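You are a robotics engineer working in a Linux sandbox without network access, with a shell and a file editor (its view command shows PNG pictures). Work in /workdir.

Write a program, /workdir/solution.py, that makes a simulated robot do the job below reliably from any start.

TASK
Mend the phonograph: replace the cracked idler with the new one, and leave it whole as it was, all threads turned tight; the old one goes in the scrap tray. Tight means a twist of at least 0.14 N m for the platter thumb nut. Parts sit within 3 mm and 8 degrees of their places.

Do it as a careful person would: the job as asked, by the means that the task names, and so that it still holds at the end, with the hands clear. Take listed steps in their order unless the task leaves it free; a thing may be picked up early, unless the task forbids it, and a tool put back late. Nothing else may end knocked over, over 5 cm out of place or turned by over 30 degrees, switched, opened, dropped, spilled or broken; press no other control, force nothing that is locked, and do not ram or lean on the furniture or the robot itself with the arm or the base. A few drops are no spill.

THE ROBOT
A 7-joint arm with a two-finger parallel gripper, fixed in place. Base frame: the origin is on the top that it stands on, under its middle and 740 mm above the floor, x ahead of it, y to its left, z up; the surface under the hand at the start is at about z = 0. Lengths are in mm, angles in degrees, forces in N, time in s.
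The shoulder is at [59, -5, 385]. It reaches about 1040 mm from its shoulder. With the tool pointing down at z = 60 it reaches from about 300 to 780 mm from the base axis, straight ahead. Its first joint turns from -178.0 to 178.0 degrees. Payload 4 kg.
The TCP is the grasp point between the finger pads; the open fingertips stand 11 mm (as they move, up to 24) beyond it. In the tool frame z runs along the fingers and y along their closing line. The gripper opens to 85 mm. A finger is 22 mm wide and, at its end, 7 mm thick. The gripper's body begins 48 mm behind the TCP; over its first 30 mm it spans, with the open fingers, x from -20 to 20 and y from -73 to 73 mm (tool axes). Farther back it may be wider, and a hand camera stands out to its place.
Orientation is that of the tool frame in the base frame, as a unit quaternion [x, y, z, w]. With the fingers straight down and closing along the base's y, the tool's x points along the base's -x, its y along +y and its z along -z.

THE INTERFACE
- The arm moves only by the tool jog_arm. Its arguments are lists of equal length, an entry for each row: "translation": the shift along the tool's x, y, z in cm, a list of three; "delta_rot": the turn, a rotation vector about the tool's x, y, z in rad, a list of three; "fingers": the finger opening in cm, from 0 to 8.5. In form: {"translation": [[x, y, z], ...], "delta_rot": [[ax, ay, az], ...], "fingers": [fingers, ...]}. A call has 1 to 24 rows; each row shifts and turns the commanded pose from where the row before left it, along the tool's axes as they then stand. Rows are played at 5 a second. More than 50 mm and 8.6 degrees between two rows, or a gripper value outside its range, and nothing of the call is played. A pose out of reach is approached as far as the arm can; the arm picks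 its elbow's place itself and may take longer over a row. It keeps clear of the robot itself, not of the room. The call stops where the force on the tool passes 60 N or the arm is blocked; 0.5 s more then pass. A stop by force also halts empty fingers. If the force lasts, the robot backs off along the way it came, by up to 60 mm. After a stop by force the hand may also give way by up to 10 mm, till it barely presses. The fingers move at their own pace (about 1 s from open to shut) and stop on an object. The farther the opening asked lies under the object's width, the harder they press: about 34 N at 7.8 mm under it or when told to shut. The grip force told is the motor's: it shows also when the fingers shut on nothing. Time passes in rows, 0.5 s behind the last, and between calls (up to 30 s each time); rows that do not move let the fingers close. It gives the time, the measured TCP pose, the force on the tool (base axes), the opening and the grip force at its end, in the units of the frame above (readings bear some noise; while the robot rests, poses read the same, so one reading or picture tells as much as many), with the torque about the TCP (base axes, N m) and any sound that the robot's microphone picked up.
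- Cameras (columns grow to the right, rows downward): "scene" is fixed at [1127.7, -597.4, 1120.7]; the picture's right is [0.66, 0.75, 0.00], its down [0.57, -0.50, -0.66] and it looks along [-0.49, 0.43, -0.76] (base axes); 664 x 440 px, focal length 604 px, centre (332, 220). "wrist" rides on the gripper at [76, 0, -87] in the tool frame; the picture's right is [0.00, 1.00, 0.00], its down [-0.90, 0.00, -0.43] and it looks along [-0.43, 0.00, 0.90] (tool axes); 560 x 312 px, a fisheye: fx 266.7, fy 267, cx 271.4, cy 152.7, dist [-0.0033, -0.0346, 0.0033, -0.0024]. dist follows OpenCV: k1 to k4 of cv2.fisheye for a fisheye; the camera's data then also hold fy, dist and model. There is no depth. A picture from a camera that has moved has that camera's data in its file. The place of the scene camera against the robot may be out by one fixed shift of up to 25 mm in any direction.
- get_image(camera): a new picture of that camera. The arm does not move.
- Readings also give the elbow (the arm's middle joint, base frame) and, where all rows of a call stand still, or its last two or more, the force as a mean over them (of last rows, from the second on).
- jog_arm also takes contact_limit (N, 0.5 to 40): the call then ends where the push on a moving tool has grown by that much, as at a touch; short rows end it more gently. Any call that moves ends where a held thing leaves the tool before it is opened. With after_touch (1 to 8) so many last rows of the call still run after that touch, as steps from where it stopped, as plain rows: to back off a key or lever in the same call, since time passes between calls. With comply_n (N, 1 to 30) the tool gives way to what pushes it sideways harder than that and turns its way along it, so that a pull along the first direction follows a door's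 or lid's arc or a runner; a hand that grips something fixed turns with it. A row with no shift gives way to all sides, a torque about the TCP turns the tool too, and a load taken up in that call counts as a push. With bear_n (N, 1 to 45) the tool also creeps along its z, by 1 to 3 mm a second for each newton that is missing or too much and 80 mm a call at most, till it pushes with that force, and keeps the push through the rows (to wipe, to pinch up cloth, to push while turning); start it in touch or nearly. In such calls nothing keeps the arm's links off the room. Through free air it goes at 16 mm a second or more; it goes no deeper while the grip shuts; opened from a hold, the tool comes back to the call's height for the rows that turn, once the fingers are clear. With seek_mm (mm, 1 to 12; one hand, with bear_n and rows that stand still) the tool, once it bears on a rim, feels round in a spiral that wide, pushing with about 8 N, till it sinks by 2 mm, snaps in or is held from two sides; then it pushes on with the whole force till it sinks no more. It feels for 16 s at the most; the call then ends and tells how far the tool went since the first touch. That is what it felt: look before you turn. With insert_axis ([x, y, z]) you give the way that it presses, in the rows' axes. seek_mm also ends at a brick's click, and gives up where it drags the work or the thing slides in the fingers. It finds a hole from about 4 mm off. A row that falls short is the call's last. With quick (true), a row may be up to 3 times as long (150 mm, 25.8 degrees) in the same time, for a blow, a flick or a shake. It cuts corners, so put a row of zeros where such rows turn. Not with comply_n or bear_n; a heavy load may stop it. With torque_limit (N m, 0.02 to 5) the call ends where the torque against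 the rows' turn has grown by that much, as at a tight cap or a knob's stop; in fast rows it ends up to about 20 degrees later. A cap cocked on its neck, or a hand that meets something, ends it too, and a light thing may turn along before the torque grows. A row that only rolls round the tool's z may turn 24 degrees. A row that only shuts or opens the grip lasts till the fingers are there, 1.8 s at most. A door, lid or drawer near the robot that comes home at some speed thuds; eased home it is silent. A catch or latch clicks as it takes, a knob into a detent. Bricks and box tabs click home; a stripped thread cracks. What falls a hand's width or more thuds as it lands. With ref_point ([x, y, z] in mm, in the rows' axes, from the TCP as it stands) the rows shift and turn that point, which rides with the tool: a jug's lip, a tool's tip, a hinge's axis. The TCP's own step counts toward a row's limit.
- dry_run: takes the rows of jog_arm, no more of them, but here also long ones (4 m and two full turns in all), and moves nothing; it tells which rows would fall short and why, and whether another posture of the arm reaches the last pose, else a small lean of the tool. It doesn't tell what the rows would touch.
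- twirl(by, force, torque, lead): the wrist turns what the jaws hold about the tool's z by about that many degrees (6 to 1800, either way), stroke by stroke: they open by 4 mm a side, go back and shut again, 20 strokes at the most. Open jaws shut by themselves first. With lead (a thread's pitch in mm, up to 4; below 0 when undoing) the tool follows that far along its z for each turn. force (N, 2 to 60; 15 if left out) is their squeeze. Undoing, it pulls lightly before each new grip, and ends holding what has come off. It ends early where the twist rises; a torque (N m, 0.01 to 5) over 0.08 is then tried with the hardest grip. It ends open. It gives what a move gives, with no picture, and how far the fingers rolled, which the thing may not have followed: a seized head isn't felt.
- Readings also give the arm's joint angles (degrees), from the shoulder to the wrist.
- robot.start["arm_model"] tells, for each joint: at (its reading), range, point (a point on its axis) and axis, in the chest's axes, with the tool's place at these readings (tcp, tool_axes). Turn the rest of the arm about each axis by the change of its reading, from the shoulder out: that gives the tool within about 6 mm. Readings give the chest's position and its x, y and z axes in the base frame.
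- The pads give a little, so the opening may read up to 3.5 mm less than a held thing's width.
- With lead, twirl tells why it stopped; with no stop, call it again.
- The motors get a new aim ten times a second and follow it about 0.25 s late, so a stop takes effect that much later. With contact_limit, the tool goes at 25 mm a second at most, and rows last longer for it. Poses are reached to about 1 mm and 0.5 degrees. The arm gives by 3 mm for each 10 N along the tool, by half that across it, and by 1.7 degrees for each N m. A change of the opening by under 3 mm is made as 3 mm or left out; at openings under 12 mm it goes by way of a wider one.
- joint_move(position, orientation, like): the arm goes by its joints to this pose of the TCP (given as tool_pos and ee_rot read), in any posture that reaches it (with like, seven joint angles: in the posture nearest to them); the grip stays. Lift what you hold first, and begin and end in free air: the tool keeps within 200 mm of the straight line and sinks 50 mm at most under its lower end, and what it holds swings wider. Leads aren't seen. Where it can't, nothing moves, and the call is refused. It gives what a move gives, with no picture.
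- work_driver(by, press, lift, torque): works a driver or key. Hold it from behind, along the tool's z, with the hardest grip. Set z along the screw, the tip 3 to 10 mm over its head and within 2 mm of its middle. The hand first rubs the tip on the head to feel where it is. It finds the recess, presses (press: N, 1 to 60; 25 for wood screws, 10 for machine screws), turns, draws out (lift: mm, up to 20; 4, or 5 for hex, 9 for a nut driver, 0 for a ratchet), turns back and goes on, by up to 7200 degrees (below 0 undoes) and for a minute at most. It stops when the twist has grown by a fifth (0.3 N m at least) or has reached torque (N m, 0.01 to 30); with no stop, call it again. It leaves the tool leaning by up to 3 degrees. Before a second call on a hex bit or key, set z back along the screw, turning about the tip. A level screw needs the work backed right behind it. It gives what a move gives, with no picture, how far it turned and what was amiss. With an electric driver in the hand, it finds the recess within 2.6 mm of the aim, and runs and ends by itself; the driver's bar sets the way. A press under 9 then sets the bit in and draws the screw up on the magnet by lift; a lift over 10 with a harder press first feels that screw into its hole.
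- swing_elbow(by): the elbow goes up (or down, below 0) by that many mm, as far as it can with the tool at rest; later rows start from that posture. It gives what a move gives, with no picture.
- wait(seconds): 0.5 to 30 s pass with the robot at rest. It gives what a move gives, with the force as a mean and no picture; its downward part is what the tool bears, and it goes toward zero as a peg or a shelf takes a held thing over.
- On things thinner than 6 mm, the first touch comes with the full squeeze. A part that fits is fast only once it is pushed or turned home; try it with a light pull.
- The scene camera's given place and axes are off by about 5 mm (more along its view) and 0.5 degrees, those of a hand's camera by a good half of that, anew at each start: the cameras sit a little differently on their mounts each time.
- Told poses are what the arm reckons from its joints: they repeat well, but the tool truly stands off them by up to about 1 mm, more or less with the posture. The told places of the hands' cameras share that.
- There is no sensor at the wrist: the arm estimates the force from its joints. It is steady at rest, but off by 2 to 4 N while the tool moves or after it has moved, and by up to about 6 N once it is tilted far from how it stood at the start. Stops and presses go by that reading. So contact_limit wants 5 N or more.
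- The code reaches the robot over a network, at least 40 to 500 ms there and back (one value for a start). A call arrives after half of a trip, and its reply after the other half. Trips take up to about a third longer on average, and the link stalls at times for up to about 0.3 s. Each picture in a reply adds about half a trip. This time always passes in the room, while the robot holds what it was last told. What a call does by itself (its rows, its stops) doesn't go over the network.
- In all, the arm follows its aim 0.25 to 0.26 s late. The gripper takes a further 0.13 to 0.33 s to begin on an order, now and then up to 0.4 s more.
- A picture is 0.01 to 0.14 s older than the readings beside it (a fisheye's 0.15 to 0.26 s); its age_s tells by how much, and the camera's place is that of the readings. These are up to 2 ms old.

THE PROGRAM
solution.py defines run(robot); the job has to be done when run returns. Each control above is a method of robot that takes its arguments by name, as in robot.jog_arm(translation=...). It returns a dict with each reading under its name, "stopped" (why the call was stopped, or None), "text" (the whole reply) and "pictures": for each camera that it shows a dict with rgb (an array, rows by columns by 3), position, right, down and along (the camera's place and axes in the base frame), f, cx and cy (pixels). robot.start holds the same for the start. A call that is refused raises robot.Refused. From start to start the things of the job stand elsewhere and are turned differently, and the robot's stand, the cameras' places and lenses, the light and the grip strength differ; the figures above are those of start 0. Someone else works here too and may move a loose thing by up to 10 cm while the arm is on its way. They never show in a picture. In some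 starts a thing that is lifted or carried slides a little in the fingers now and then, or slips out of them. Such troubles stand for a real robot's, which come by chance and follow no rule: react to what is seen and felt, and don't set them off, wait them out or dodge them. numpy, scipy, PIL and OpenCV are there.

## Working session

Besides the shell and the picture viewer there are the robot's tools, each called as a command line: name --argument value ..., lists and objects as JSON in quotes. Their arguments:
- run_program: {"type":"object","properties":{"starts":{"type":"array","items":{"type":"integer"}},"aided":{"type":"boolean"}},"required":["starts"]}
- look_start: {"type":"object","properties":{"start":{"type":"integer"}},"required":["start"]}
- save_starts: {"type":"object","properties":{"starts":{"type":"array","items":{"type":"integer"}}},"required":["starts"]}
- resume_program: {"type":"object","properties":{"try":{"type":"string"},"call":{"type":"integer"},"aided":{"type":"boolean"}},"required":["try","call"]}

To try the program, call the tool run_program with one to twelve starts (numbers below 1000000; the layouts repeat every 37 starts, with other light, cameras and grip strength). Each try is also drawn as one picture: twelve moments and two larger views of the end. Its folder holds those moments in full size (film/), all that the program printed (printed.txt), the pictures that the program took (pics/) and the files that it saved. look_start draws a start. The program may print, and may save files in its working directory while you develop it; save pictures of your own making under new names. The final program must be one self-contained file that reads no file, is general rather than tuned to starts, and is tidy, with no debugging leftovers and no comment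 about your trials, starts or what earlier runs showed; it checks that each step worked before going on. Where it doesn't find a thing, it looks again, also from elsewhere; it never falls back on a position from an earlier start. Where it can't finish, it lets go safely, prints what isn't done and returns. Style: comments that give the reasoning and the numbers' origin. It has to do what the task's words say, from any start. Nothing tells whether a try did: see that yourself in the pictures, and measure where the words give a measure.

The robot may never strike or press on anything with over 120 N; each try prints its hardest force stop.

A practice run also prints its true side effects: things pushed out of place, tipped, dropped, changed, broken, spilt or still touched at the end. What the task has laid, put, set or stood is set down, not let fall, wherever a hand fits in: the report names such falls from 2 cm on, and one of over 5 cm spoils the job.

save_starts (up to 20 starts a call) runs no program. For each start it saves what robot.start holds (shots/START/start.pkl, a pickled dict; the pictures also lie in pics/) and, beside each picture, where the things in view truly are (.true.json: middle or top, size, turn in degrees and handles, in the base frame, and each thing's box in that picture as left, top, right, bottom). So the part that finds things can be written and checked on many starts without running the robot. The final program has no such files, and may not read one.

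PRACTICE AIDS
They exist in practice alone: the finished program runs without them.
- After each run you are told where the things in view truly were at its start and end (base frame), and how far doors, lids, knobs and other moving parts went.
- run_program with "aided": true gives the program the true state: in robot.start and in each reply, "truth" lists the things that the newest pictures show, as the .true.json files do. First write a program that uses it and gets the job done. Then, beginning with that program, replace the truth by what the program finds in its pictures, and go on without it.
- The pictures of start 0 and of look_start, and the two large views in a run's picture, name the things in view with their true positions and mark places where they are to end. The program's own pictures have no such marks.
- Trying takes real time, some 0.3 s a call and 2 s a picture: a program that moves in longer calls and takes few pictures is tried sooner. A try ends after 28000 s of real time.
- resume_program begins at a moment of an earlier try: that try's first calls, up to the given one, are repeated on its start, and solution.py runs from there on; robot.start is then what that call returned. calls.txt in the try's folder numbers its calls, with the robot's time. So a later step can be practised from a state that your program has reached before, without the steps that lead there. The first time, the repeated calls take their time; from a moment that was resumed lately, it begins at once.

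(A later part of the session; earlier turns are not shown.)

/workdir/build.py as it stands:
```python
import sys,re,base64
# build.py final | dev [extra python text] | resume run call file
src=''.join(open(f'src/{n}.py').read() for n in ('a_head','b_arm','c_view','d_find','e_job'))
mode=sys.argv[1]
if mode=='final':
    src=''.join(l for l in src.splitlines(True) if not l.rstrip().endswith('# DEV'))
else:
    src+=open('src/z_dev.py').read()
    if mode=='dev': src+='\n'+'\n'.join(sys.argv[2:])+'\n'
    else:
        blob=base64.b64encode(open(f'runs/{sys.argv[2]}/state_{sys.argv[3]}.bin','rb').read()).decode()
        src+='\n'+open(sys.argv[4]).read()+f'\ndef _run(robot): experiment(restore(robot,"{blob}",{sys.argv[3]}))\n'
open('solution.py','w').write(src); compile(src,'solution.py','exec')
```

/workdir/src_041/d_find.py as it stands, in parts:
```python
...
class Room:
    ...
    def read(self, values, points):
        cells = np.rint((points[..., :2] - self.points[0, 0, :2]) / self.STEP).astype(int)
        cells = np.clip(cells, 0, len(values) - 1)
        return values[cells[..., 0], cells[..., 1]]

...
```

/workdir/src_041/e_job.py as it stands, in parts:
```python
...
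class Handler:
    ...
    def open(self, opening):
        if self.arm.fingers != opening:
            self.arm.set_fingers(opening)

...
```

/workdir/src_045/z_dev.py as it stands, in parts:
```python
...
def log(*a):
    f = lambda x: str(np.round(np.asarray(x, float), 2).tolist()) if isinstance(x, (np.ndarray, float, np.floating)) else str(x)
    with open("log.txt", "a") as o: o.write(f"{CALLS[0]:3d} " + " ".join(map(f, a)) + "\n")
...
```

run_program --starts '[0,2,18,23]' --aided true

```text
start 0: the program ran to its end; ended at 158 s after 79 calls; force stops 0; side effects: none; picture: runs/047_start0/film.png
truly, at the start (base frame, mm): phonograph deck middle [387.0, -48.0, 61.0], turned -4.0 degrees; new idler middle [731.0, -88.0, 6.0], turned 80.0 degrees; phonograph platter middle [357.0, -46.0, 87.0], turned -4.0 degrees; platter thumb nut middle [357.0, -46.0, 120.0], turned -4.0 degrees; scrap tray top [742.0, 46.0, 4.0], turned 76.0 degrees
truly, at the end (base frame, mm): phonograph deck middle [387.0, -48.0, 61.0], turned -4.0 degrees; new idler middle [731.0, -88.0, 6.0], turned 80.0 degrees; phonograph platter middle [357.0, -46.0, 87.0], turned -4.0 degrees; platter thumb nut middle [357.0, -46.0, 120.0], turned -4.0 degrees; scrap tray top [742.0, 46.0, 4.0], turned 76.0 degrees; phonograph leaflet middle [688.0, 234.0, 133.0], turned 0.0 degrees
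True [356.3 -45.8] {'new idler': array([729., -86.,   0.]), 'scrap tray': array([735.,  47.,   0.])} [[395.0, -58.0, 380.0], [655.0, -77.0, 380.0], [215.0, 305.0, 380.0], [390.0, 165.0, 380.0]]

start 2: the program ran to its end; ended at 180 s after 79 calls; force stops 0; side effects: none; picture: runs/047_start2/film.png
truly, at the start (base frame, mm): phonograph deck middle [417.0, -46.0, 61.0], turned -32.0 degrees; new idler middle [818.0, -90.0, 6.0], turned -136.0 degrees; phonograph platter middle [392.0, -30.0, 87.0], turned -32.0 degrees; platter thumb nut middle [392.0, -30.0, 120.0], turned -32.0 degrees; scrap tray top [690.0, -127.0, 4.0], turned 170.0 degrees; scrap tray middle [690.0, -127.0, 11.0], turned 170.0 degrees
truly, at the end (base frame, mm): phonograph deck middle [417.0, -46.0, 61.0], turned -32.0 degrees; new idler middle [818.0, -90.0, 6.0], turned -136.0 degrees; phonograph platter middle [392.0, -30.0, 87.0], turned -32.0 degrees; platter thumb nut middle [392.0, -30.0, 120.0], turned -32.0 degrees; scrap tray top [690.0, -127.0, 4.0], turned 170.0 degrees; phonograph leaflet middle [628.0, 317.0, 133.0], turned -2.0 degrees
True [391.9 -29.9] {'new idler': array([815., -88.,   0.]), 'scrap tray': array([ 687., -125.,    0.])} [[398.0, -33.0, 380.0], [660.0, -0.0, 380.0], [205.0, 355.0, 380.0], [350.0, 180.0, 380.0]]

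start 18: the program ran to its end; ended at 174 s after 79 calls; force stops 0; side effects: none; picture: runs/047_start18/film.png
truly, at the start (base frame, mm): phonograph deck middle [278.0, -282.0, 61.0], turned -80.0 degrees; new idler middle [386.0, -540.0, 6.0], turned 76.0 degrees; phonograph platter middle [273.0, -253.0, 87.0], turned -80.0 degrees; platter thumb nut middle [273.0, -253.0, 120.0], turned -80.0 degrees; scrap tray top [527.0, -574.0, 4.0], turned -152.0 degrees; phonograph leaflet middle [609.0, -215.0, 133.0], turned -44.0 degrees
truly, at the end (base frame, mm): phonograph deck middle [278.0, -282.0, 61.0], turned -80.0 degrees; new idler middle [386.0, -540.0, 6.0], turned 76.0 degrees; phonograph platter middle [273.0, -253.0, 87.0], turned -80.0 degrees; platter thumb nut middle [273.0, -253.0, 120.0], turned -80.0 degrees; scrap tray top [527.0, -574.0, 4.0], turned -152.0 degrees
True [ 272.6 -252.6] {'new idler': array([ 388., -537.,    0.]), 'scrap tray': array([ 531., -565.,    0.])} [[270.0, -267.0, 380.0], [455.0, -452.0, 380.0], [380.0, 120.0, 380.0], [245.0, -480.0, 380.0]]

start 23: the program ran to its end; ended at 170 s after 68 calls; force stops 0; side effects: none; picture: runs/047_start23/film.png
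truly, at the start (base frame, mm): phonograph deck middle [363.0, 285.0, 61.0], turned 64.0 degrees; new idler middle [439.0, 541.0, 6.0], turned 44.0 degrees; phonograph platter middle [350.0, 258.0, 87.0], turned 64.0 degrees; platter thumb nut middle [350.0, 258.0, 120.0], turned 64.0 degrees; scrap tray top [600.0, 539.0, 4.0], turned 59.0 degrees
truly, at the end (base frame, mm): phonograph deck middle [363.0, 285.0, 61.0], turned 64.0 degrees; new idler middle [439.0, 541.0, 6.0], turned 44.0 degrees; phonograph platter middle [350.0, 258.0, 87.0], turned 64.0 degrees; platter thumb nut middle [350.0, 258.0, 120.0], turned 64.0 degrees; scrap tray top [600.0, 539.0, 4.0], turned 59.0 degrees
True [351.  258.1] {'new idler': array([439., 541.,   0.]), 'scrap tray': array([599., 539.,   0.])} [[479.0, 258.0, 430.0], [456.0, 451.0, 380.0], [205.0, 320.0, 380.0], [370.0, 140.0, 380.0]]
```

```bash
cd /workdir && python build.py final && rm -rf src_047 && cp -r src src_047 && cp solution.py final_047.py && grep -nE "log\(|mark\(|keep\(|traceback|DEV|dump_room|open\(|truth|pickle" solution.py; awk 'length>100 {print FILENAME": "FNR": "length}' solution.py; wc -l solution.py; python -m pyflakes solution.py 2>&1 | head; python -c "import solution; print('ok')"
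```

```text
261:    return np.log(rgb.mean(-1))
271:    return np.log(rgb[..., 0] / rgb[..., 2])
275:    return np.log(rgb[..., 0] / rgb[..., 1])
280:    return np.log(rgb[..., 1] ** 2 / (rgb[..., 0] * rgb[..., 2]))
289:    return np.log(rgb[..., 2])
874:    def find_mark(self, views, part, near, within):
913:            score, foot = self.find_mark(views, thing, near, within)
1829 solution.py
python3.13: No module named pyflakes
ok
```

run_program --starts '[74,75,76,77,78,79,80,81,82,83,84,85]'

```text
start 74: the program ran to its end; ended at 657 s after 307 calls; force stops 0; side effects: none; picture: runs/048_start74/film.png
truly, at the start (base frame, mm): phonograph deck middle [387.0, -48.0, 61.0], turned -4.0 degrees; new idler middle [731.0, -88.0, 6.0], turned 80.0 degrees; phonograph platter middle [357.0, -46.0, 87.0], turned -4.0 degrees; platter thumb nut middle [357.0, -46.0, 120.0], turned -4.0 degrees; scrap tray top [742.0, 46.0, 4.0], turned 76.0 degrees; phonograph leaflet middle [688.0, 234.0, 133.0], turned 0.0 degrees
truly, at the end (base frame, mm): phonograph deck middle [387.0, -48.0, 61.0], turned -4.0 degrees; phonograph platter middle [357.0, -46.0, 87.0], turned -1.0 degrees; platter thumb nut middle [357.0, -46.0, 120.0], turned 69.0 degrees; cracked idler middle [741.0, 45.0, 10.0], turned 73.0 degrees; scrap tray top [742.0, 46.0, 4.0], turned 76.0 degrees
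The phonograph is mended.

start 75: the program ran to its end; ended at 562 s after 301 calls; force stops 0; side effects: none; picture: runs/048_start75/film.png
truly, at the start (base frame, mm): phonograph deck middle [449.0, 194.0, 61.0], turned 96.0 degrees; new idler middle [618.0, 330.0, 6.0], turned -86.0 degrees; phonograph platter middle [452.0, 164.0, 87.0], turned 96.0 degrees; platter thumb nut middle [452.0, 164.0, 120.0], turned 96.0 degrees; scrap tray top [565.0, 570.0, 4.0], turned 39.0 degrees; phonograph leaflet middle [257.0, 460.0, 133.0], turned 45.0 degrees
truly, at the end (base frame, mm): phonograph deck middle [449.0, 193.0, 61.0], turned 96.0 degrees; phonograph platter middle [452.0, 164.0, 87.0], turned 95.0 degrees; platter thumb nut middle [452.0, 164.0, 120.0], turned 174.0 degrees; cracked idler middle [566.0, 569.0, 10.0], turned 179.0 degrees; scrap tray top [565.0, 571.0, 4.0], turned 39.0 degrees; phonograph leaflet middle [257.0, 460.0, 133.0], turned 45.0 degrees
The phonograph is mended.

start 76: the program ran to its end; ended at 601 s after 317 calls; force stops 0; side effects: none; picture: runs/048_start76/film.png
truly, at the start (base frame, mm): phonograph deck middle [417.0, -46.0, 61.0], turned -32.0 degrees; new idler middle [818.0, -90.0, 6.0], turned -136.0 degrees; phonograph platter middle [392.0, -30.0, 87.0], turned -32.0 degrees; platter thumb nut middle [392.0, -30.0, 120.0], turned -32.0 degrees; scrap tray top [690.0, -127.0, 4.0], turned 170.0 degrees; phonograph leaflet middle [628.0, 317.0, 133.0], turned -2.0 degrees
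truly, at the end (base frame, mm): phonograph deck middle [418.0, -46.0, 61.0], turned -32.0 degrees; phonograph platter middle [392.0, -30.0, 87.0], turned -32.0 degrees; platter thumb nut middle [392.0, -30.0, 120.0], turned 47.0 degrees; cracked idler middle [688.0, -126.0, 10.0], turned 105.0 degrees; scrap tray top [691.0, -127.0, 4.0], turned 170.0 degrees; scrap tray middle [691.0, -127.0, 11.0], turned 170.0 degrees; phonograph leaflet middle [628.0, 317.0, 133.0], turned -2.0 degrees
The phonograph is mended.

start 77: the program ran to its end; ended at 593 s after 321 calls; force stops 0; side effects: none; picture: runs/048_start77/film.png
truly, at the start (base frame, mm): phonograph deck middle [414.0, 13.0, 61.0], turned -8.0 degrees; new idler middle [867.0, -114.0, 6.0], turned -118.0 degrees; phonograph platter middle [385.0, 17.0, 87.0], turned -8.0 degrees; platter thumb nut middle [385.0, 17.0, 120.0], turned -8.0 degrees; scrap tray top [676.0, -195.0, 4.0], turned -29.0 degrees; phonograph leaflet middle [483.0, 257.0, 133.0], turned -2.0 degrees
truly, at the end (base frame, mm): phonograph deck middle [414.0, 13.0, 61.0], turned -8.0 degrees; phonograph platter middle [384.0, 17.0, 87.0], turned -9.0 degrees; platter thumb nut middle [385.0, 17.0, 120.0], turned 58.0 degrees; cracked idler middle [674.0, -194.0, 10.0], turned 128.0 degrees; scrap tray top [676.0, -195.0, 4.0], turned -29.0 degrees; phonograph leaflet middle [483.0, 257.0, 133.0], turned -2.0 degrees; scrap tray middle [676.0, -195.0, 11.0], turned -29.0 degrees
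The phonograph is mended.

start 78: the program ran to its end; ended at 571 s after 303 calls; force stops 0; side effects: none; picture: runs/048_start78/film.png
truly, at the start (base frame, mm): phonograph deck middle [386.0, 30.0, 61.0], turned 3.0 degrees; new idler middle [665.0, -36.0, 6.0], turned -138.0 degrees; phonograph platter middle [356.0, 28.0, 87.0], turned 3.0 degrees; platter thumb nut middle [356.0, 28.0, 120.0], turned 3.0 degrees; scrap tray top [706.0, 97.0, 4.0], turned 25.0 degrees; scrap tray middle [706.0, 97.0, 11.0], turned 25.0 degrees
truly, at the end (base frame, mm): phonograph deck middle [386.0, 30.0, 61.0], turned 3.0 degrees; phonograph platter middle [356.0, 29.0, 87.0], turned 3.0 degrees; platter thumb nut middle [356.0, 29.0, 120.0], turned 77.0 degrees; cracked idler middle [706.0, 99.0, 10.0], turned 80.0 degrees; scrap tray top [706.0, 97.0, 4.0], turned 25.0 degrees; phonograph leaflet middle [384.0, 321.0, 133.0], turned 0.0 degrees; scrap tray middle [706.0, 97.0, 11.0], turned 25.0 degrees
The phonograph is mended.

start 79: the program ran to its end; ended at 560 s after 300 calls; force stops 0; side effects: none; picture: runs/048_start79/film.png
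truly, at the start (base frame, mm): phonograph deck middle [435.0, 56.0, 61.0], turned 33.0 degrees; new idler middle [592.0, 222.0, 6.0], turned -10.0 degrees; phonograph platter middle [410.0, 40.0, 87.0], turned 33.0 degrees; platter thumb nut middle [410.0, 40.0, 120.0], turned 33.0 degrees; scrap tray top [692.0, 370.0, 4.0], turned 10.0 degrees
truly, at the end (base frame, mm): phonograph deck middle [435.0, 56.0, 61.0], turned 33.0 degrees; phonograph platter middle [409.0, 40.0, 87.0], turned 33.0 degrees; platter thumb nut middle [410.0, 40.0, 120.0], turned 106.0 degrees; cracked idler middle [691.0, 369.0, 10.0], turned 115.0 degrees; scrap tray top [692.0, 370.0, 4.0], turned 10.0 degrees; phonograph leaflet middle [304.0, 379.0, 133.0], turned 25.0 degrees
The phonograph is mended.

start 80: the program ran to its end; ended at 657 s after 350 calls; force stops 0; side effects: none; picture: runs/048_start80/film.png
truly, at the start (base frame, mm): phonograph deck middle [418.0, 84.0, 61.0], turned -11.0 degrees; new idler middle [658.0, 44.0, 6.0], turned -75.0 degrees; phonograph platter middle [388.0, 90.0, 87.0], turned -11.0 degrees; platter thumb nut middle [388.0, 90.0, 120.0], turned -11.0 degrees; scrap tray top [799.0, 75.0, 4.0], turned 32.0 degrees; phonograph leaflet middle [439.0, 408.0, 133.0], turned 5.0 degrees
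truly, at the end (base frame, mm): phonograph deck middle [418.0, 84.0, 61.0], turned -11.0 degrees; phonograph platter middle [388.0, 90.0, 87.0], turned -11.0 degrees; platter thumb nut middle [388.0, 90.0, 120.0], turned 62.0 degrees; cracked idler middle [798.0, 75.0, 10.0], turned 122.0 degrees; scrap tray top [799.0, 75.0, 4.0], turned 32.0 degrees; phonograph leaflet middle [439.0, 408.0, 133.0], turned 5.0 degrees
Trouble: the fingers met something on their way to the new idler
The phonograph is mended.

start 81: the program ran to its end; ended at 678 s after 329 calls; force stops 0; side effects: none; picture: runs/048_start81/film.png
truly, at the start (base frame, mm): phonograph deck middle [444.0, -70.0, 61.0], turned 18.0 degrees; new idler middle [833.0, -91.0, 6.0], turned 24.0 degrees; phonograph platter middle [416.0, -79.0, 87.0], turned 18.0 degrees; platter thumb nut middle [416.0, -79.0, 120.0], turned 18.0 degrees; scrap tray top [716.0, -37.0, 4.0], turned -4.0 degrees
truly, at the end (base frame, mm): phonograph deck middle [444.0, -70.0, 61.0], turned 18.0 degrees; phonograph platter middle [416.0, -79.0, 87.0], turned 15.0 degrees; platter thumb nut middle [416.0, -79.0, 120.0], turned 91.0 degrees; cracked idler middle [713.0, -36.0, 10.0], turned 113.0 degrees; scrap tray top [716.0, -37.0, 4.0], turned -4.0 degrees; scrap tray middle [716.0, -37.0, 11.0], turned -4.0 degrees; phonograph leaflet middle [604.0, 242.0, 133.0], turned -4.0 degrees
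The phonograph is mended.

start 82: the program ran to its end; ended at 585 s after 303 calls; force stops 0; side effects: none; picture: runs/048_start82/film.png
truly, at the start (base frame, mm): phonograph deck middle [385.0, 264.0, 61.0], turned 21.0 degrees; new idler middle [648.0, 369.0, 6.0], turned 179.0 degrees; phonograph platter middle [357.0, 253.0, 87.0], turned 21.0 degrees; platter thumb nut middle [357.0, 253.0, 120.0], turned 21.0 degrees; scrap tray top [624.0, 567.0, 4.0], turned 15.0 degrees; phonograph leaflet middle [236.0, 524.0, 133.0], turned 51.0 degrees
truly, at the end (base frame, mm): phonograph deck middle [385.0, 264.0, 61.0], turned 21.0 degrees; phonograph platter middle [357.0, 253.0, 87.0], turned 28.0 degrees; platter thumb nut middle [357.0, 253.0, 120.0], turned 67.0 degrees; cracked idler middle [626.0, 566.0, 10.0], turned 176.0 degrees; scrap tray top [624.0, 567.0, 4.0], turned 15.0 degrees; phonograph leaflet middle [236.0, 524.0, 133.0], turned 51.0 degrees
The phonograph is mended.

start 83: the program ran to its end; ended at 608 s after 328 calls; force stops 0; side effects: none; picture: runs/048_start83/film.png
truly, at the start (base frame, mm): phonograph deck middle [274.0, 308.0, 61.0], turned 33.0 degrees; new idler middle [544.0, 461.0, 6.0], turned 164.0 degrees; phonograph platter middle [249.0, 291.0, 87.0], turned 33.0 degrees; platter thumb nut middle [249.0, 291.0, 120.0], turned 33.0 degrees; scrap tray top [459.0, 525.0, 4.0], turned 47.0 degrees; phonograph leaflet middle [14.0, 497.0, 133.0], turned 37.0 degrees
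truly, at the end (base frame, mm): phonograph deck middle [275.0, 308.0, 61.0], turned 34.0 degrees; phonograph platter middle [249.0, 291.0, 87.0], turned 62.0 degrees; platter thumb nut middle [250.0, 291.0, 120.0], turned 111.0 degrees; cracked idler middle [459.0, 524.0, 10.0], turned 169.0 degrees; scrap tray top [459.0, 525.0, 4.0], turned 47.0 degrees; phonograph leaflet middle [14.0, 497.0, 133.0], turned 37.0 degrees; scrap tray middle [459.0, 525.0, 11.0], turned 47.0 degrees
Trouble: a move fell short: stopped in row 7: the held thing left the tool; the commanded pose is now the measured one
The phonograph is mended.

start 84: the program ran to its end; ended at 341 s after 179 calls; force stops 7, the hardest at 98 N; side effects: none; picture: runs/048_start84/film.png
truly, at the start (base frame, mm): phonograph deck middle [712.0, -11.0, 61.0], turned 138.0 degrees; new idler middle [341.0, 183.0, 6.0], turned -93.0 degrees; phonograph platter middle [734.0, -31.0, 87.0], turned 138.0 degrees; platter thumb nut middle [734.0, -31.0, 120.0], turned 138.0 degrees; scrap tray top [403.0, 21.0, 4.0], turned 2.0 degrees; phonograph leaflet middle [477.0, -316.0, 133.0], turned -176.0 degrees; scrap tray middle [403.0, 21.0, 11.0], turned 2.0 degrees
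truly, at the end (base frame, mm): phonograph deck middle [602.0, 72.0, 61.0], turned 162.0 degrees; new idler middle [341.0, 183.0, 6.0], turned -93.0 degrees; phonograph platter middle [513.0, -126.0, 24.0], turned 131.0 degrees; idler cap middle [531.0, 143.0, 64.0], turned -150.0 degrees; platter thumb nut middle [462.0, 139.0, 9.0], turned 168.0 degrees; cracked idler middle [677.0, 96.0, 69.0], turned 162.0 degrees; scrap tray top [376.0, 24.0, 4.0], turned 0.0 degrees; scrap tray middle [376.0, 24.0, 11.0], turned 0.0 degrees
Trouble: the cap does not come off
Trouble: a move fell short: stopped in row 4: the arm was blocked; the commanded pose is now the measured one
Trouble: a move fell short: stopped in row 6: the force on the tool passed its limit at 79 N (the readings are from after the stop); the commanded pose is now the measured one
Trouble: a move fell short: stopped in row 6: the force on the tool passed its limit at 80 N (the readings are from after the stop); the commanded pose is now the measured one
Trouble: a move fell short: stopped in row 6: the force on the tool passed its limit at 86 N (the readings are from after the stop); the commanded pose is now the measured one
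Trouble: a move fell short: stopped in row 6: the force on the tool passed its limit at 87 N (the readings are from after the stop); the commanded pose is now the measured one
Trouble: a move fell short: stopped in row 6: the force on the tool passed its limit at 98 N (the readings are from after the stop); the commanded pose is now the measured one
Trouble: a move fell short: stopped in row 7: the force on the tool passed its limit at 81 N (the readings are from after the stop); the commanded pose is now the measured one
Trouble: a move fell short: stopped in row 6: the force on the tool passed its limit at 84 N (the readings are from after the stop); the commanded pose is now the measured one
Not done: take off the cap, scrap the cracked idler, fit the new idler, fit the cap, fit the platter, start the thumb nut, tighten the thumb nut

start 85: the program ran to its end; ended at 899 s after 421 calls; force stops 0; side effects: none; picture: runs/048_start85/film.png
truly, at the start (base frame, mm): phonograph deck middle [375.0, -9.0, 61.0], turned 4.0 degrees; new idler middle [869.0, -76.0, 6.0], turned -25.0 degrees; phonograph platter middle [345.0, -12.0, 87.0], turned 4.0 degrees; platter thumb nut middle [345.0, -12.0, 120.0], turned 4.0 degrees; scrap tray top [703.0, -67.0, 4.0], turned -93.0 degrees; scrap tray middle [703.0, -67.0, 11.0], turned -93.0 degrees
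truly, at the end (base frame, mm): phonograph deck middle [375.0, -9.0, 61.0], turned 4.0 degrees; phonograph platter middle [345.0, -12.0, 87.0], turned 5.0 degrees; platter thumb nut middle [345.0, -12.0, 120.0], turned -42.0 degrees; cracked idler middle [703.0, -66.0, 10.0], turned 80.0 degrees; scrap tray top [703.0, -67.0, 4.0], turned -93.0 degrees; phonograph leaflet middle [575.0, 303.0, 133.0], turned 1.0 degrees; scrap tray middle [703.0, -67.0, 11.0], turned -93.0 degrees
Trouble: a move fell short: stopped in row 11: the held thing left the tool; the commanded pose is now the measured one
Trouble: the new idler slipped out of the fingers
Trouble: a move fell short: stopped in row 3: the held thing left the tool; the commanded pose is now the measured one
The phonograph is mended.
```

View /workdir/runs/048_start84/film.png

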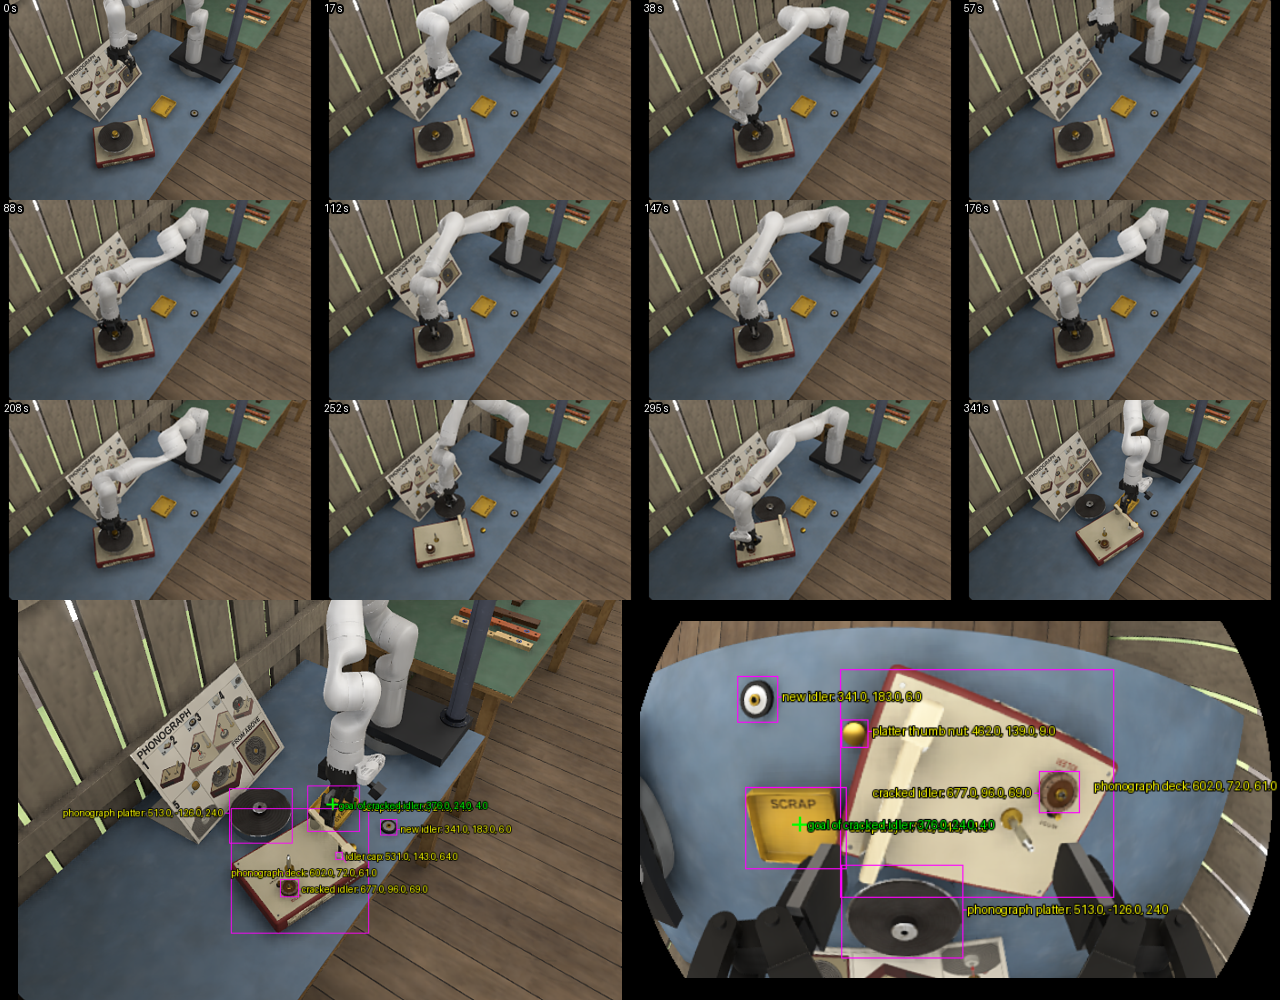

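```bash
cd /workdir && ls runs/048_start84 runs/048_start84/pics | head -80; cat runs/048_start84/calls.txt | cut -c1-260 | sed -n 120,185p
```

```text
runs/048_start84:
calls.txt
film
film.png
pics
printed.txt
solution.py

runs/048_start84/pics:
000_scene.json
000_scene.png
000_wrist.json
000_wrist.png
005_wrist.json
005_wrist.png
008_wrist.json
008_wrist.png
010_wrist.json
010_wrist.png
013_wrist.json
013_wrist.png
015_wrist.json
015_wrist.png
018_wrist.json
018_wrist.png
020_wrist.json
020_wrist.png
023_wrist.json
023_wrist.png
025_wrist.json
025_wrist.png
028_wrist.json
028_wrist.png
030_wrist.json
030_wrist.png
034_wrist.json
034_wrist.png
037_wrist.json
037_wrist.png
039_wrist.json
039_wrist.png
042_wrist.json
042_wrist.png
044_wrist.json
044_wrist.png
049_wrist.json
049_wrist.png
128_wrist.json
128_wrist.png
132_wrist.json
132_wrist.png
135_wrist.json
135_wrist.png
144_wrist.json
144_wrist.png
148_wrist.json
148_wrist.png
150_wrist.json
150_wrist.png
153_wrist.json
153_wrist.png
156_wrist.json
156_wrist.png
120 269.5 s jog_arm
121 269.6 s get_image
122 271.4 s jog_arm
123 273.2 s jog_arm
124 273.3 s get_image
125 276.5 s jog_arm
126 278.1 s jog_arm
127 278.3 s get_image
128 279.2 s jog_arm
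129 280.0 s jog_arm
130 280.9 s jog_arm
131 281.7 s jog_arm
132 282.6 s jog_arm
133 283.4 s jog_arm
134 284.2 s jog_arm
135 285.1 s jog_arm
136 285.9 s jog_arm
137 286.8 s jog_arm
138 287.6 s jog_arm
139 288.5 s jog_arm
140 289.3 s jog_arm
141 290.1 s jog_arm
142 291.0 s jog_arm
143 291.9 s jog_arm
144 292.7 s jog_arm
145 293.6 s jog_arm
146 294.4 s jog_arm
147 295.3 s jog_arm
148 296.6 s jog_arm
149 297.5 s jog_arm
150 298.3 s jog_arm
151 299.1 s jog_arm
152 300.0 s jog_arm
153 300.9 s jog_arm
154 301.7 s jog_arm
155 302.5 s jog_arm
156 303.4 s jog_arm
157 304.2 s jog_arm
158 306.2 s jog_arm
159 307.7 s jog_arm
160 313.4 s jog_arm
161 315.2 s jog_arm
162 316.0 s jog_arm
163 318.1 s jog_arm
164 319.1 s jog_arm
165 321.1 s jog_arm
166 322.0 s jog_arm
167 324.0 s jog_arm
168 324.9 s jog_arm
169 327.1 s jog_arm
170 328.0 s jog_arm
171 330.1 s jog_arm
172 330.9 s jog_arm
173 333.0 s jog_arm
174 334.2 s jog_arm
175 335.6 s jog_arm
176 336.6 s jog_arm
177 338.3 s jog_arm
178 339.3 s jog_arm
179 341.2 s jog_arm
```

```bash
cd /workdir && python build.py dev && cat lg.sh chk.sh
```

```text
#!/bin/bash
# lg.sh run [from] [to]
grep -v truth runs/$1/log.txt | sed 's/stopped in row \([0-9]*\): \(.\{0,40\}\).*/STOP\1 \2/' | awk -v a=${2:-0} -v b=${3:-9999} '($1+0)>=a && ($1+0)<=b' | cut -c1-${W:-170}
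#!/bin/bash
# chk.sh NNN : twist and felt tops of a dev batch
for d in runs/$1_start*; do echo -n "${d##*_start}: twist $(grep -h 'twist held' $d/log.txt | awk '{printf "%s ", $4}') tops $(grep -h ' top \[' $d/log.txt | sed 's/.*top \[[^,]*, [^,]*, \([^]]*\)\].*/\1/' | tr '\n' ' ') $(grep -c 'heard: snap' $d/log.txt) snap; "; echo; done
```

run_program --starts '[84]' --aided true

```text
start 84: the program ran to its end; ended at 341 s after 188 calls; force stops 7, the hardest at 96 N; side effects: none; picture: runs/049_start84/film.png
truly, at the start (base frame, mm): phonograph deck middle [712.0, -11.0, 61.0], turned 138.0 degrees; new idler middle [341.0, 183.0, 6.0], turned -93.0 degrees; phonograph platter middle [734.0, -31.0, 87.0], turned 138.0 degrees; platter thumb nut middle [734.0, -31.0, 120.0], turned 138.0 degrees; scrap tray top [403.0, 21.0, 4.0], turned 2.0 degrees; phonograph leaflet middle [477.0, -316.0, 133.0], turned -176.0 degrees; scrap tray middle [403.0, 21.0, 11.0], turned 2.0 degrees
truly, at the end (base frame, mm): phonograph deck middle [602.0, 70.0, 61.0], turned 161.0 degrees; new idler middle [341.0, 183.0, 6.0], turned -93.0 degrees; phonograph platter middle [513.0, -125.0, 24.0], turned 131.0 degrees; idler cap middle [535.0, 140.0, 64.0], turned -159.0 degrees; platter thumb nut middle [462.0, 135.0, 9.0], turned 164.0 degrees; cracked idler middle [677.0, 94.0, 69.0], turned 161.0 degrees; scrap tray top [375.0, 24.0, 4.0], turned 0.0 degrees; scrap tray middle [375.0, 24.0, 11.0], turned 0.0 degrees
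Trouble: the cap does not come off
Trouble: a move fell short: stopped in row 4: the arm was blocked; the commanded pose is now the measured one
Trouble: a move fell short: stopped in row 6: the force on the tool passed its limit at 79 N (the readings are from after the stop); the commanded pose is now the measured one
Trouble: a move fell short: stopped in row 6: the force on the tool passed its limit at 96 N (the readings are from after the stop); the commanded pose is now the measured one
Trouble: a move fell short: stopped in row 6: the force on the tool passed its limit at 77 N (the readings are from after the stop); the commanded pose is now the measured one
Trouble: a move fell short: stopped in row 6: the force on the tool passed its limit at 81 N (the readings are from after the stop); the commanded pose is now the measured one
Trouble: a move fell short: stopped in row 6: the force on the tool passed its limit at 84 N (the readings are from after the stop); the commanded pose is now the measured one
Trouble: a move fell short: stopped in row 6: the force on the tool passed its limit at 90 N (the readings are from after the stop); the commanded pose is now the measured one
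Trouble: a move fell short: stopped in row 6: the force on the tool passed its limit at 82 N (the readings are from after the stop); the commanded pose is now the measured one
Not done: take off the cap, scrap the cracked idler, fit the new idler, fit the cap, fit the platter, start the thumb nut, tighten the thumb nut
```

```bash
cd /workdir && W=200 ./lg.sh 049_start84 112 190; sed -n 122,168p runs/049_start84/trace.txt | cut -c1-240
```

```text
112 lower platter [525.26, -115.87, -0.0] [0.5, 2.3, -2.5] 37.5 STOP13 the force on the tool changed by as much
116 measure platter [525.21, -116.11, 0.0] 1.0 last [525.26, -115.87, 0.0] tcp [525.1, -115.8, 112.0] [-22.9, 46.6, -13.8, 99.5, 17.5, 35.8, -15.3]
116 == find the cracked idler t= 256.8
121 best cracked idler 0.92 [791.08, -15.96, 63.0]
121 stud [790.44, -18.01] (np.float64(22.935952210493667), 4)
121 == take off the cap t= 266.1
124 measure cracked idler [790.49, -18.07, 63.0] 0.98 last [790.44, -18.01, 63.0] tcp [786.7, -19.9, 157.2] [-6.6, 72.4, -20.6, 28.4, 18.5, 77.1, 20.0]
126 grip cap [790.3, -18.7, 102.3] 15.9 [-1.2, -1.3, 1.3] 36.9
128 strain [790.3, -18.7, 102.3] [0.0, -1.2, -1.8] 15.9
129 strain [790.3, -18.7, 102.3] [0.3, -1.0, -4.7] 15.9
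130 strain [790.2, -18.7, 102.4] [1.8, -0.9, -8.4] 15.9
131 strain [790.2, -18.7, 102.5] [3.0, -1.1, -9.0] 15.9
132 strain [790.3, -18.7, 102.6] [1.9, -1.6, -8.5] 15.9
133 strain [790.3, -18.7, 102.6] [1.8, -0.8, -8.2] 15.9
134 strain [790.3, -18.7, 102.7] [1.2, -1.7, -8.0] 15.9
135 strain [790.3, -18.7, 102.8] [3.0, -1.7, -9.3] 15.9
136 strain [790.3, -18.8, 102.8] [3.3, -1.8, -8.5] 15.9
137 strain [790.3, -18.7, 102.9] [5.2, -1.7, -10.2] 15.9
138 strain [790.4, -18.7, 103.0] [6.0, -1.7, -10.3] 15.9
139 strain [790.4, -18.6, 103.1] [6.9, -1.8, -10.8] 15.9
140 strain [790.5, -18.6, 103.2] [8.3, -1.8, -11.0] 15.9
141 strain [790.4, -18.7, 103.2] [7.5, -1.0, -10.7] 15.9
142 strain [789.9, -18.9, 103.2] [8.6, -0.5, -10.9] 15.9
143 strain [788.9, -19.0, 103.4] [7.4, -0.5, -13.8] 15.9
144 strain [788.0, -19.2, 103.3] [8.9, -0.5, -11.3] 15.9
145 strain [787.9, -19.2, 103.3] [9.5, -0.9, -11.6] 15.9
146 strain [787.1, -19.3, 103.4] [10.6, -1.0, -12.9] 15.9
147 strain [787.1, -19.3, 103.5] [11.6, -0.8, -13.0] 15.9
148 STOPPED jog_arm STOP1 the arm was blocked; the commanded pose 
148 strain [786.6, -19.1, 103.5] [0.0, 0.6, -1.4] 15.9
149 strain [786.6, -19.1, 103.6] [1.5, 0.8, -3.7] 15.9
150 strain [786.6, -19.1, 103.6] [2.2, 0.8, -6.2] 15.9
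151 strain [786.6, -19.0, 103.8] [4.9, 0.2, -9.7] 15.9
152 strain [786.7, -19.0, 103.9] [5.8, 0.1, -10.0] 15.9
153 strain [786.7, -19.1, 103.9] [4.8, -0.7, -8.8] 15.9
154 strain [786.7, -19.1, 104.0] [8.2, -0.2, -10.9] 15.9
155 strain [786.7, -19.1, 104.1] [7.0, -0.8, -10.0] 15.9
156 strain [786.6, -19.1, 104.1] [8.4, -0.9, -10.3] 15.9
157 strain [786.5, -19.1, 104.1] [9.2, -0.8, -11.4] 15.9
157 TROUBLE the cap does not come off
157 == trouble t= 302.2
159 STOPPED jog_arm STOP4 the arm was blocked; the commanded pose 
159 TROUBLE a move fell short: STOP4 the arm was blocked; the commanded pose 
159 == trouble t= 304.4
161 turning place [485.0, 160.0, 0.0] 75.0 30.0
162 HEARD jog_arm heard: pop stops so far: 2
163 STOPPED jog_arm STOP6 the force on the tool passed its limit a
163 TROUBLE a move fell short: STOP6 the force on the tool passed its limit a
163 == trouble t= 313.6
165 turning place [485.0, 160.0, 0.0] 75.0 30.0
166 STOPPED jog_arm STOP6 the force on the tool passed its limit a
166 TROUBLE a move fell short: STOP6 the force on the tool passed its limit a
166 == trouble t= 316.7
168 turning place [485.0, 160.0, 0.0] 75.0 30.0
169 STOPPED jog_arm STOP6 the force on the tool passed its limit a
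169 TROUBLE a move fell short: STOP6 the force on the tool passed its limit a
169 == trouble t= 319.8
171 turning place [485.0, 160.0, 0.0] 75.0 30.0
172 STOPPED jog_arm STOP6 the force on the tool passed its limit a
172 TROUBLE a move fell short: STOP6 the force on the tool passed its limit a
172 == trouble t= 323.0
174 turning place [485.0, 160.0, 0.0] 75.0 30.0
175 STOPPED jog_arm STOP6 the force on the tool passed its limit a
175 TROUBLE a move fell short: STOP6 the force on the tool passed its limit a
175 == trouble t= 326.1
177 turning place [485.0, 160.0, 0.0] 75.0 30.0
178 STOPPED jog_arm STOP6 the force on the tool passed its limit a
178 TROUBLE a move fell short: STOP6 the force on the tool passed its limit a
178 == trouble t= 329.3
180 turning place [485.0, 160.0, 0.0] 75.0 30.0
181 STOPPED jog_arm STOP6 the force on the tool passed its limit a
182 lower cap [537.21, 138.44, 111.14] [1.0, 1.8, 2.4] 15.9 STOP3 the force on the tool changed by as much
147 jog_arm t=293.2 p=[787.1, -19.3, 103.5] j=[-6.0, 77.5, -19.7, 26.3, 18.2, 75.3, 20.5] e=[467.0, -49.0, 478.0] f=[11.6, -0.8, -13.0] m=[-0.29, 0.09, 0.18] w=15.9 g=37.2 
148 jog_arm t=294.6 p=[786.6, -19.1, 103.5] j=[-5.9, 77.6, -19.4, 26.1, 18.0, 75.5, 20.5] e=[468.1, -48.1, 476.9] f=[0.0, 0.6, -1.4] m=[-0.24, 0.24, 0.08] w=15.9 g=36.6 stopped in row 1: the arm was blocked; the commanded pose is now the me
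149 jog_arm t=295.4 p=[786.6, -19.1, 103.6] j=[-5.9, 77.5, -19.4, 26.2, 18.0, 75.4, 20.5] e=[468.3, -47.9, 478.1] f=[1.5, 0.8, -3.7] m=[-0.23, 0.17, 0.04] w=15.9 g=36.6 
150 jog_arm t=296.3 p=[786.6, -19.1, 103.6] j=[-5.9, 77.5, -19.4, 26.2, 18.0, 75.4, 20.4] e=[468.3, -47.9, 478.1] f=[2.2, 0.8, -6.2] m=[-0.22, 0.17, 0.07] w=15.9 g=37.2 
151 jog_arm t=297.1 p=[786.6, -19.0, 103.8] j=[-5.9, 77.4, -19.3, 26.5, 18.0, 75.2, 20.2] e=[467.1, -47.7, 479.1] f=[4.9, 0.2, -9.7] m=[-0.28, 0.15, 0.0] w=15.9 g=36.8 
152 jog_arm t=297.9 p=[786.7, -19.0, 103.9] j=[-5.9, 77.4, -19.3, 26.4, 18.0, 75.2, 20.3] e=[467.1, -47.7, 479.1] f=[5.8, 0.1, -10.0] m=[-0.3, 0.11, 0.02] w=15.9 g=36.4 
153 jog_arm t=298.8 p=[786.7, -19.1, 103.9] j=[-5.8, 77.6, -19.3, 25.9, 18.0, 75.7, 20.4] e=[467.9, -47.2, 477.0] f=[4.8, -0.7, -8.8] m=[-0.28, 0.13, 0.1] w=15.9 g=36.3 
154 jog_arm t=299.6 p=[786.7, -19.1, 104.0] j=[-5.9, 77.4, -19.3, 26.3, 18.0, 75.4, 20.3] e=[468.0, -47.9, 477.9] f=[8.2, -0.2, -10.9] m=[-0.28, 0.05, 0.07] w=15.9 g=37.0 
155 jog_arm t=300.5 p=[786.7, -19.1, 104.1] j=[-5.8, 77.6, -19.3, 25.8, 18.0, 75.7, 20.4] e=[467.8, -46.9, 477.2] f=[7.0, -0.8, -10.0] m=[-0.25, 0.05, 0.11] w=15.9 g=37.0 
156 jog_arm t=301.3 p=[786.6, -19.1, 104.1] j=[-5.8, 77.6, -19.3, 25.9, 18.0, 75.7, 20.4] e=[467.8, -46.9, 477.2] f=[8.4, -0.9, -10.3] m=[-0.26, 0.0, 0.05] w=15.9 g=36.6 
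157 jog_arm t=302.2 p=[786.5, -19.1, 104.1] j=[-5.8, 77.6, -19.3, 25.9, 17.9, 75.7, 20.4] e=[467.8, -46.9, 477.2] f=[9.2, -0.8, -11.4] m=[-0.22, -0.02, 0.05] w=15.9 g=37.4 
159 jog_arm t=304.4 p=[779.2, -17.5, 104.3] j=[-5.6, 77.7, -19.1, 25.5, 17.5, 77.3, 20.6] e=[468.0, -45.8, 476.1] f=[-1.8, 1.4, -2.6] m=[-0.32, 0.19, -0.04] w=15.9 g=36.5 stopped in row 4: the arm was blocked; the commanded pose is now the 
161 jog_arm t=306.1 p=[777.2, -17.8, 104.2] j=[-5.6, 77.7, -19.0, 25.4, 17.4, 77.9, 20.6] e=[468.0, -45.8, 476.1] f=[8.1, -0.5, -13.1] m=[0.0, -0.16, 0.1] w=15.9 g=36.6 
162 jog_arm t=311.8 p=[572.5, 112.8, 138.0] j=[-6.6, 49.8, -29.7, 91.9, 29.9, 43.4, 39.9] e=[375.8, -43.2, 658.9] f=[14.4, -14.5, 28.2] m=[-0.12, 0.03, -0.26] w=15.9 g=36.7 
163 jog_arm t=313.6 p=[535.5, 138.7, 138.0] j=[-5.1, 46.7, -30.8, 100.4, 33.2, 36.9, 41.7] e=[361.9, -33.1, 676.0] f=[0.5, 0.2, 1.5] m=[-0.14, 0.07, 0.15] w=15.9 g=36.4 stopped in row 6: the force on the tool passed its limit at 79 N (the r
165 jog_arm t=314.7 p=[535.3, 138.6, 141.9] j=[-5.3, 46.3, -31.1, 100.3, 32.8, 37.5, 41.9] e=[360.1, -33.9, 678.0] f=[-0.7, 1.1, -0.6] m=[-0.35, 0.09, 0.09] w=15.9 g=36.2 
166 jog_arm t=316.7 p=[535.1, 138.3, 138.3] j=[-5.6, 46.0, -31.0, 102.3, 35.1, 34.4, 44.1] e=[359.0, -36.0, 679.0] f=[0.4, -0.1, 2.1] m=[-0.07, 0.32, 0.14] w=15.9 g=36.8 stopped in row 6: the force on the tool passed its limit at 96 N (the 
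168 jog_arm t=317.8 p=[534.6, 138.9, 142.2] j=[-5.7, 45.6, -31.3, 102.2, 34.8, 34.9, 44.2] e=[356.0, -36.1, 681.0] f=[-0.3, -0.5, 1.3] m=[-0.03, -0.01, 0.05] w=15.9 g=37.3 
169 jog_arm t=319.8 p=[534.2, 138.8, 138.4] j=[-5.7, 45.5, -30.7, 103.6, 36.1, 32.5, 44.9] e=[356.1, -34.9, 682.1] f=[0.5, 0.0, 1.9] m=[-0.3, 0.02, -0.06] w=15.9 g=37.0 stopped in row 6: the force on the tool passed its limit at 77 N (the r
171 jog_arm t=320.9 p=[533.8, 138.7, 143.0] j=[-5.9, 45.1, -31.2, 103.5, 35.8, 33.1, 45.2] e=[353.0, -36.9, 684.0] f=[-0.6, 0.1, -1.7] m=[-0.04, -0.07, -0.01] w=15.9 g=36.9 
172 jog_arm t=323.0 p=[534.3, 138.8, 138.5] j=[-4.9, 45.1, -29.9, 104.3, 36.9, 31.4, 44.8] e=[353.9, -30.7, 684.1] f=[0.0, -0.8, 1.5] m=[-0.16, 0.23, 0.11] w=15.9 g=36.5 stopped in row 6: the force on the tool passed its limit at 81 N (the 
174 jog_arm t=324.1 p=[534.2, 139.1, 142.8] j=[-5.2, 44.7, -30.3, 104.2, 36.5, 32.0, 45.1] e=[351.9, -33.1, 685.9] f=[-0.8, -0.2, -1.0] m=[0.0, -0.03, -0.01] w=15.9 g=36.6 
175 jog_arm t=326.1 p=[534.1, 139.0, 138.5] j=[-5.1, 45.1, -30.1, 104.3, 36.8, 31.5, 45.6] e=[354.0, -31.9, 684.0] f=[1.2, 0.9, -0.4] m=[-0.16, 0.25, 0.16] w=15.9 g=37.3 stopped in row 6: the force on the tool passed its limit at 84 N (the 
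177 jog_arm t=327.2 p=[533.8, 138.9, 142.6] j=[-5.5, 44.8, -30.6, 104.2, 36.3, 32.1, 46.0] e=[351.8, -34.0, 686.1] f=[-0.2, 2.7, -0.8] m=[-0.47, 0.18, -0.08] w=15.9 g=36.9 
178 jog_arm t=329.3 p=[533.9, 138.9, 138.4] j=[-4.6, 44.9, -29.6, 104.6, 37.0, 31.2, 45.7] e=[353.1, -30.0, 685.0] f=[0.5, 1.9, 4.3] m=[-0.4, 0.47, 0.14] w=15.9 g=36.7 stopped in row 6: the force on the tool passed its limit at 90 N (the re
180 jog_arm t=330.4 p=[533.9, 139.0, 142.6] j=[-4.9, 44.5, -30.0, 104.5, 36.6, 31.7, 45.9] e=[351.0, -31.1, 686.9] f=[0.1, 1.5, -3.1] m=[-0.32, -0.01, 0.13] w=15.9 g=37.4 
181 jog_arm t=332.5 p=[533.7, 138.3, 138.2] j=[-4.0, 44.8, -29.0, 104.6, 37.2, 31.2, 45.5] e=[353.1, -25.9, 685.9] f=[0.6, 1.2, 4.9] m=[-0.44, 0.34, -0.07] w=15.9 g=37.1 stopped in row 6: the force on the tool passed its limit at 82 N (the 
182 jog_arm t=333.8 p=[533.6, 138.0, 138.2] j=[-4.1, 44.7, -29.0, 104.7, 37.1, 31.2, 45.6] e=[353.1, -26.9, 686.0] f=[1.0, 1.8, 2.4] m=[-0.43, 0.37, 0.06] w=15.9 g=37.2 stopped in row 3: the force on the tool changed by as much as was asked
183 jog_arm t=335.2 p=[533.9, 138.1, 138.6] j=[-3.9, 44.7, -29.0, 104.5, 37.1, 31.3, 45.6] e=[353.0, -26.0, 686.0] f=[0.1, -0.5, 2.1] m=[-0.34, 0.03, 0.11] w=31.5 g=0.1 
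184 jog_arm t=336.2 p=[533.5, 139.2, 192.6] j=[-7.3, 39.7, -34.2, 102.4, 32.5, 38.9, 49.5] e=[323.1, -40.0, 711.1] f=[-1.6, 2.6, -0.6] m=[-0.45, -0.02, -0.1] w=31.5 g=0.1 
185 jog_arm t=337.9 p=[533.6, 139.3, 192.6] j=[-7.3, 39.8, -34.2, 102.4, 32.5, 38.9, 49.5] e=[323.1, -40.0, 711.1] f=[-1.5, 2.0, -1.1] m=[-0.38, -0.07, -0.09] w=47.7 g=0.0 
186 jog_arm t=338.9 p=[534.1, 138.5, 250.2] j=[-10.2, 34.9, -38.6, 98.6, 27.7, 47.2, 53.7] e=[292.9, -49.1, 732.0] f=[-1.5, 1.1, -1.5] m=[-0.17, -0.09, -0.11] w=47.7 g=0.1 
187 jog_arm t=340.8 p=[534.7, 138.7, 249.7] j=[-10.2, 35.0, -38.5, 98.6, 27.8, 47.2, 53.6] e=[292.9, -49.1, 732.0] f=[0.0, 1.1, -1.5] m=[-0.07, 0.12, -0.08] w=85.2 g=0.0 
```

```bash
cd /workdir && for d in runs/0[2-4]*_start*; do [ -f $d/log.txt ] || continue; python - $d <<'E'
import sys,re
d=sys.argv[1]; L=open(d+'/log.txt').read().splitlines()
seq=[];cur=[]
for l in L:
    m=re.match(r'\s*(\d+) strain \[(.*?)\] \[(.*?)\]',l)
    if m: cur.append((int(m[1]),eval(m[2]),eval(m[3])))
    elif cur and 'truth' not in l and 'HEARD' not in l and 'STOPPED' not in l: seq.append(cur);cur=[]
import numpy as np
for c in seq:
    p=c[0][1]; r=np.hypot(p[0]-59,p[1])
    if r>640: print(d[5:],c[0][0],'r=%d'%r,len(c),' '.join('%d'%x[2][2] for x in c))
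E
done
```

```text
021_start10 235 r=730 10 2 3 6 7 7 10 11 13 14 15
027_start10 171 r=730 30 -1 -4 -7 -9 -9 -9 -10 -10 -10 -10 -10 -10 -9 -9 -10 -10 -9 -9 -10 -4 -4 -6 -9 -10 -8 -10 -10 -10 -10 -10
029_start47 128 r=730 15 -1 -5 -7 -9 -9 -9 -8 -10 -8 -10 -11 -9 -10 -11 6
029_start47 198 r=729 10 3 4 7 7 8 11 12 13 15 15
031_start10 129 r=732 18 -1 -5 -7 -7 -7 -8 -9 -9 -9 -9 -10 -10 -10 -10 -10 -11 -12 0
031_start10 202 r=731 10 2 3 4 7 9 10 11 12 15 16
049_start84 128 r=731 30 -1 -4 -8 -9 -8 -8 -8 -9 -8 -10 -10 -10 -11 -10 -10 -13 -11 -11 -12 -13 -1 -3 -6 -9 -10 -8 -10 -10 -10 -11
```

```bash
cd /workdir && ls runs | tr '\n' ' ' | cut -c1-3000; cat exp.py | head -30
```

```text
002_start1 004_start0 005_start0 006_start0 007_start0 008_start0 009_start0 010_start0 011_start0 012_start0 013_start0 014_start0 015_start0 015_start1 015_start10 015_start11 015_start18 015_start19 015_start27 015_start29 015_start3 015_start31 015_start5 015_start9 016_start0 016_start10 017_start10 018_start0 018_start1 018_start10 018_start19 018_start3 018_start31 019_start0 019_start1 019_start10 019_start19 019_start3 019_start31 020_start10 021_start10 022_start11 022_start12 022_start13 022_start14 022_start2 022_start31 022_start4 022_start5 022_start6 022_start7 022_start8 022_start9 023_start0 023_start1 023_start10 023_start15 023_start16 023_start17 023_start18 023_start19 023_start20 023_start21 023_start22 023_start3 024_start23 024_start24 024_start25 024_start26 024_start27 024_start28 024_start29 024_start30 024_start32 024_start33 024_start34 024_start35 025_start14 025_start15 025_start16 025_start18 025_start2 025_start20 025_start22 025_start28 025_start36 025_start5 025_start7 025_start9 026_start28 027_start1 027_start10 027_start13 027_start17 027_start20 027_start21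 027_start24 027_start26 027_start28 027_start3 027_start30 027_start33 028_start10 029_start37 029_start38 029_start39 029_start40 029_start41 029_start42 029_start43 029_start44 029_start45 029_start46 029_start47 029_start48 030_start48 031_start10 031_start11 031_start5 031_start9 032_start5 033_start13 033_start28 033_start33 034_start13 034_start28 034_start33 035_start13 035_start21 035_start28 035_start30 035_start33 035_start7 036_start12 036_start14 036_start15 036_start16 036_start18 036_start19 036_start22 036_start23 037_start22 038_start19 039_start23 040_start17 040_start20 040_start24 040_start25 040_start26 040_start27 040_start29 040_start31 040_start32 040_start34 040_start35 040_start36 041_start52 041_start53 041_start54 041_start55 041_start56 041_start57 041_start59 041_start60 041_start61 041_start69 042_start58 042_start62 042_start63 042_start64 042_start65 042_start66 042_start67 042_start68 042_start70 042_start71 042_start72 042_start73 043_start1 043_start12 043_start13 043_start14 043_start21 043_start26 043_start3 043_start30 043_start34 043_start4 043_start6 043_start9 044_start34 045_start6 046_start0 046_start18 046_start2 046_start23 047_start0 047_start18 047_start2 047_start23 048_start74 048_start75 048_start76 048_start77 048_start78 048_start79 048_start80 048_start81 048_start82 048_start83 048_start84 048_start85 049_start84 
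def experiment(job):
    job.troubled=True; job.free_hand()
    for step in (job.scrap_old_idler, job.fit_new_idler):
        mark(step.__name__, job); job.perform(step)
    job.withdraw(); job.look()
```

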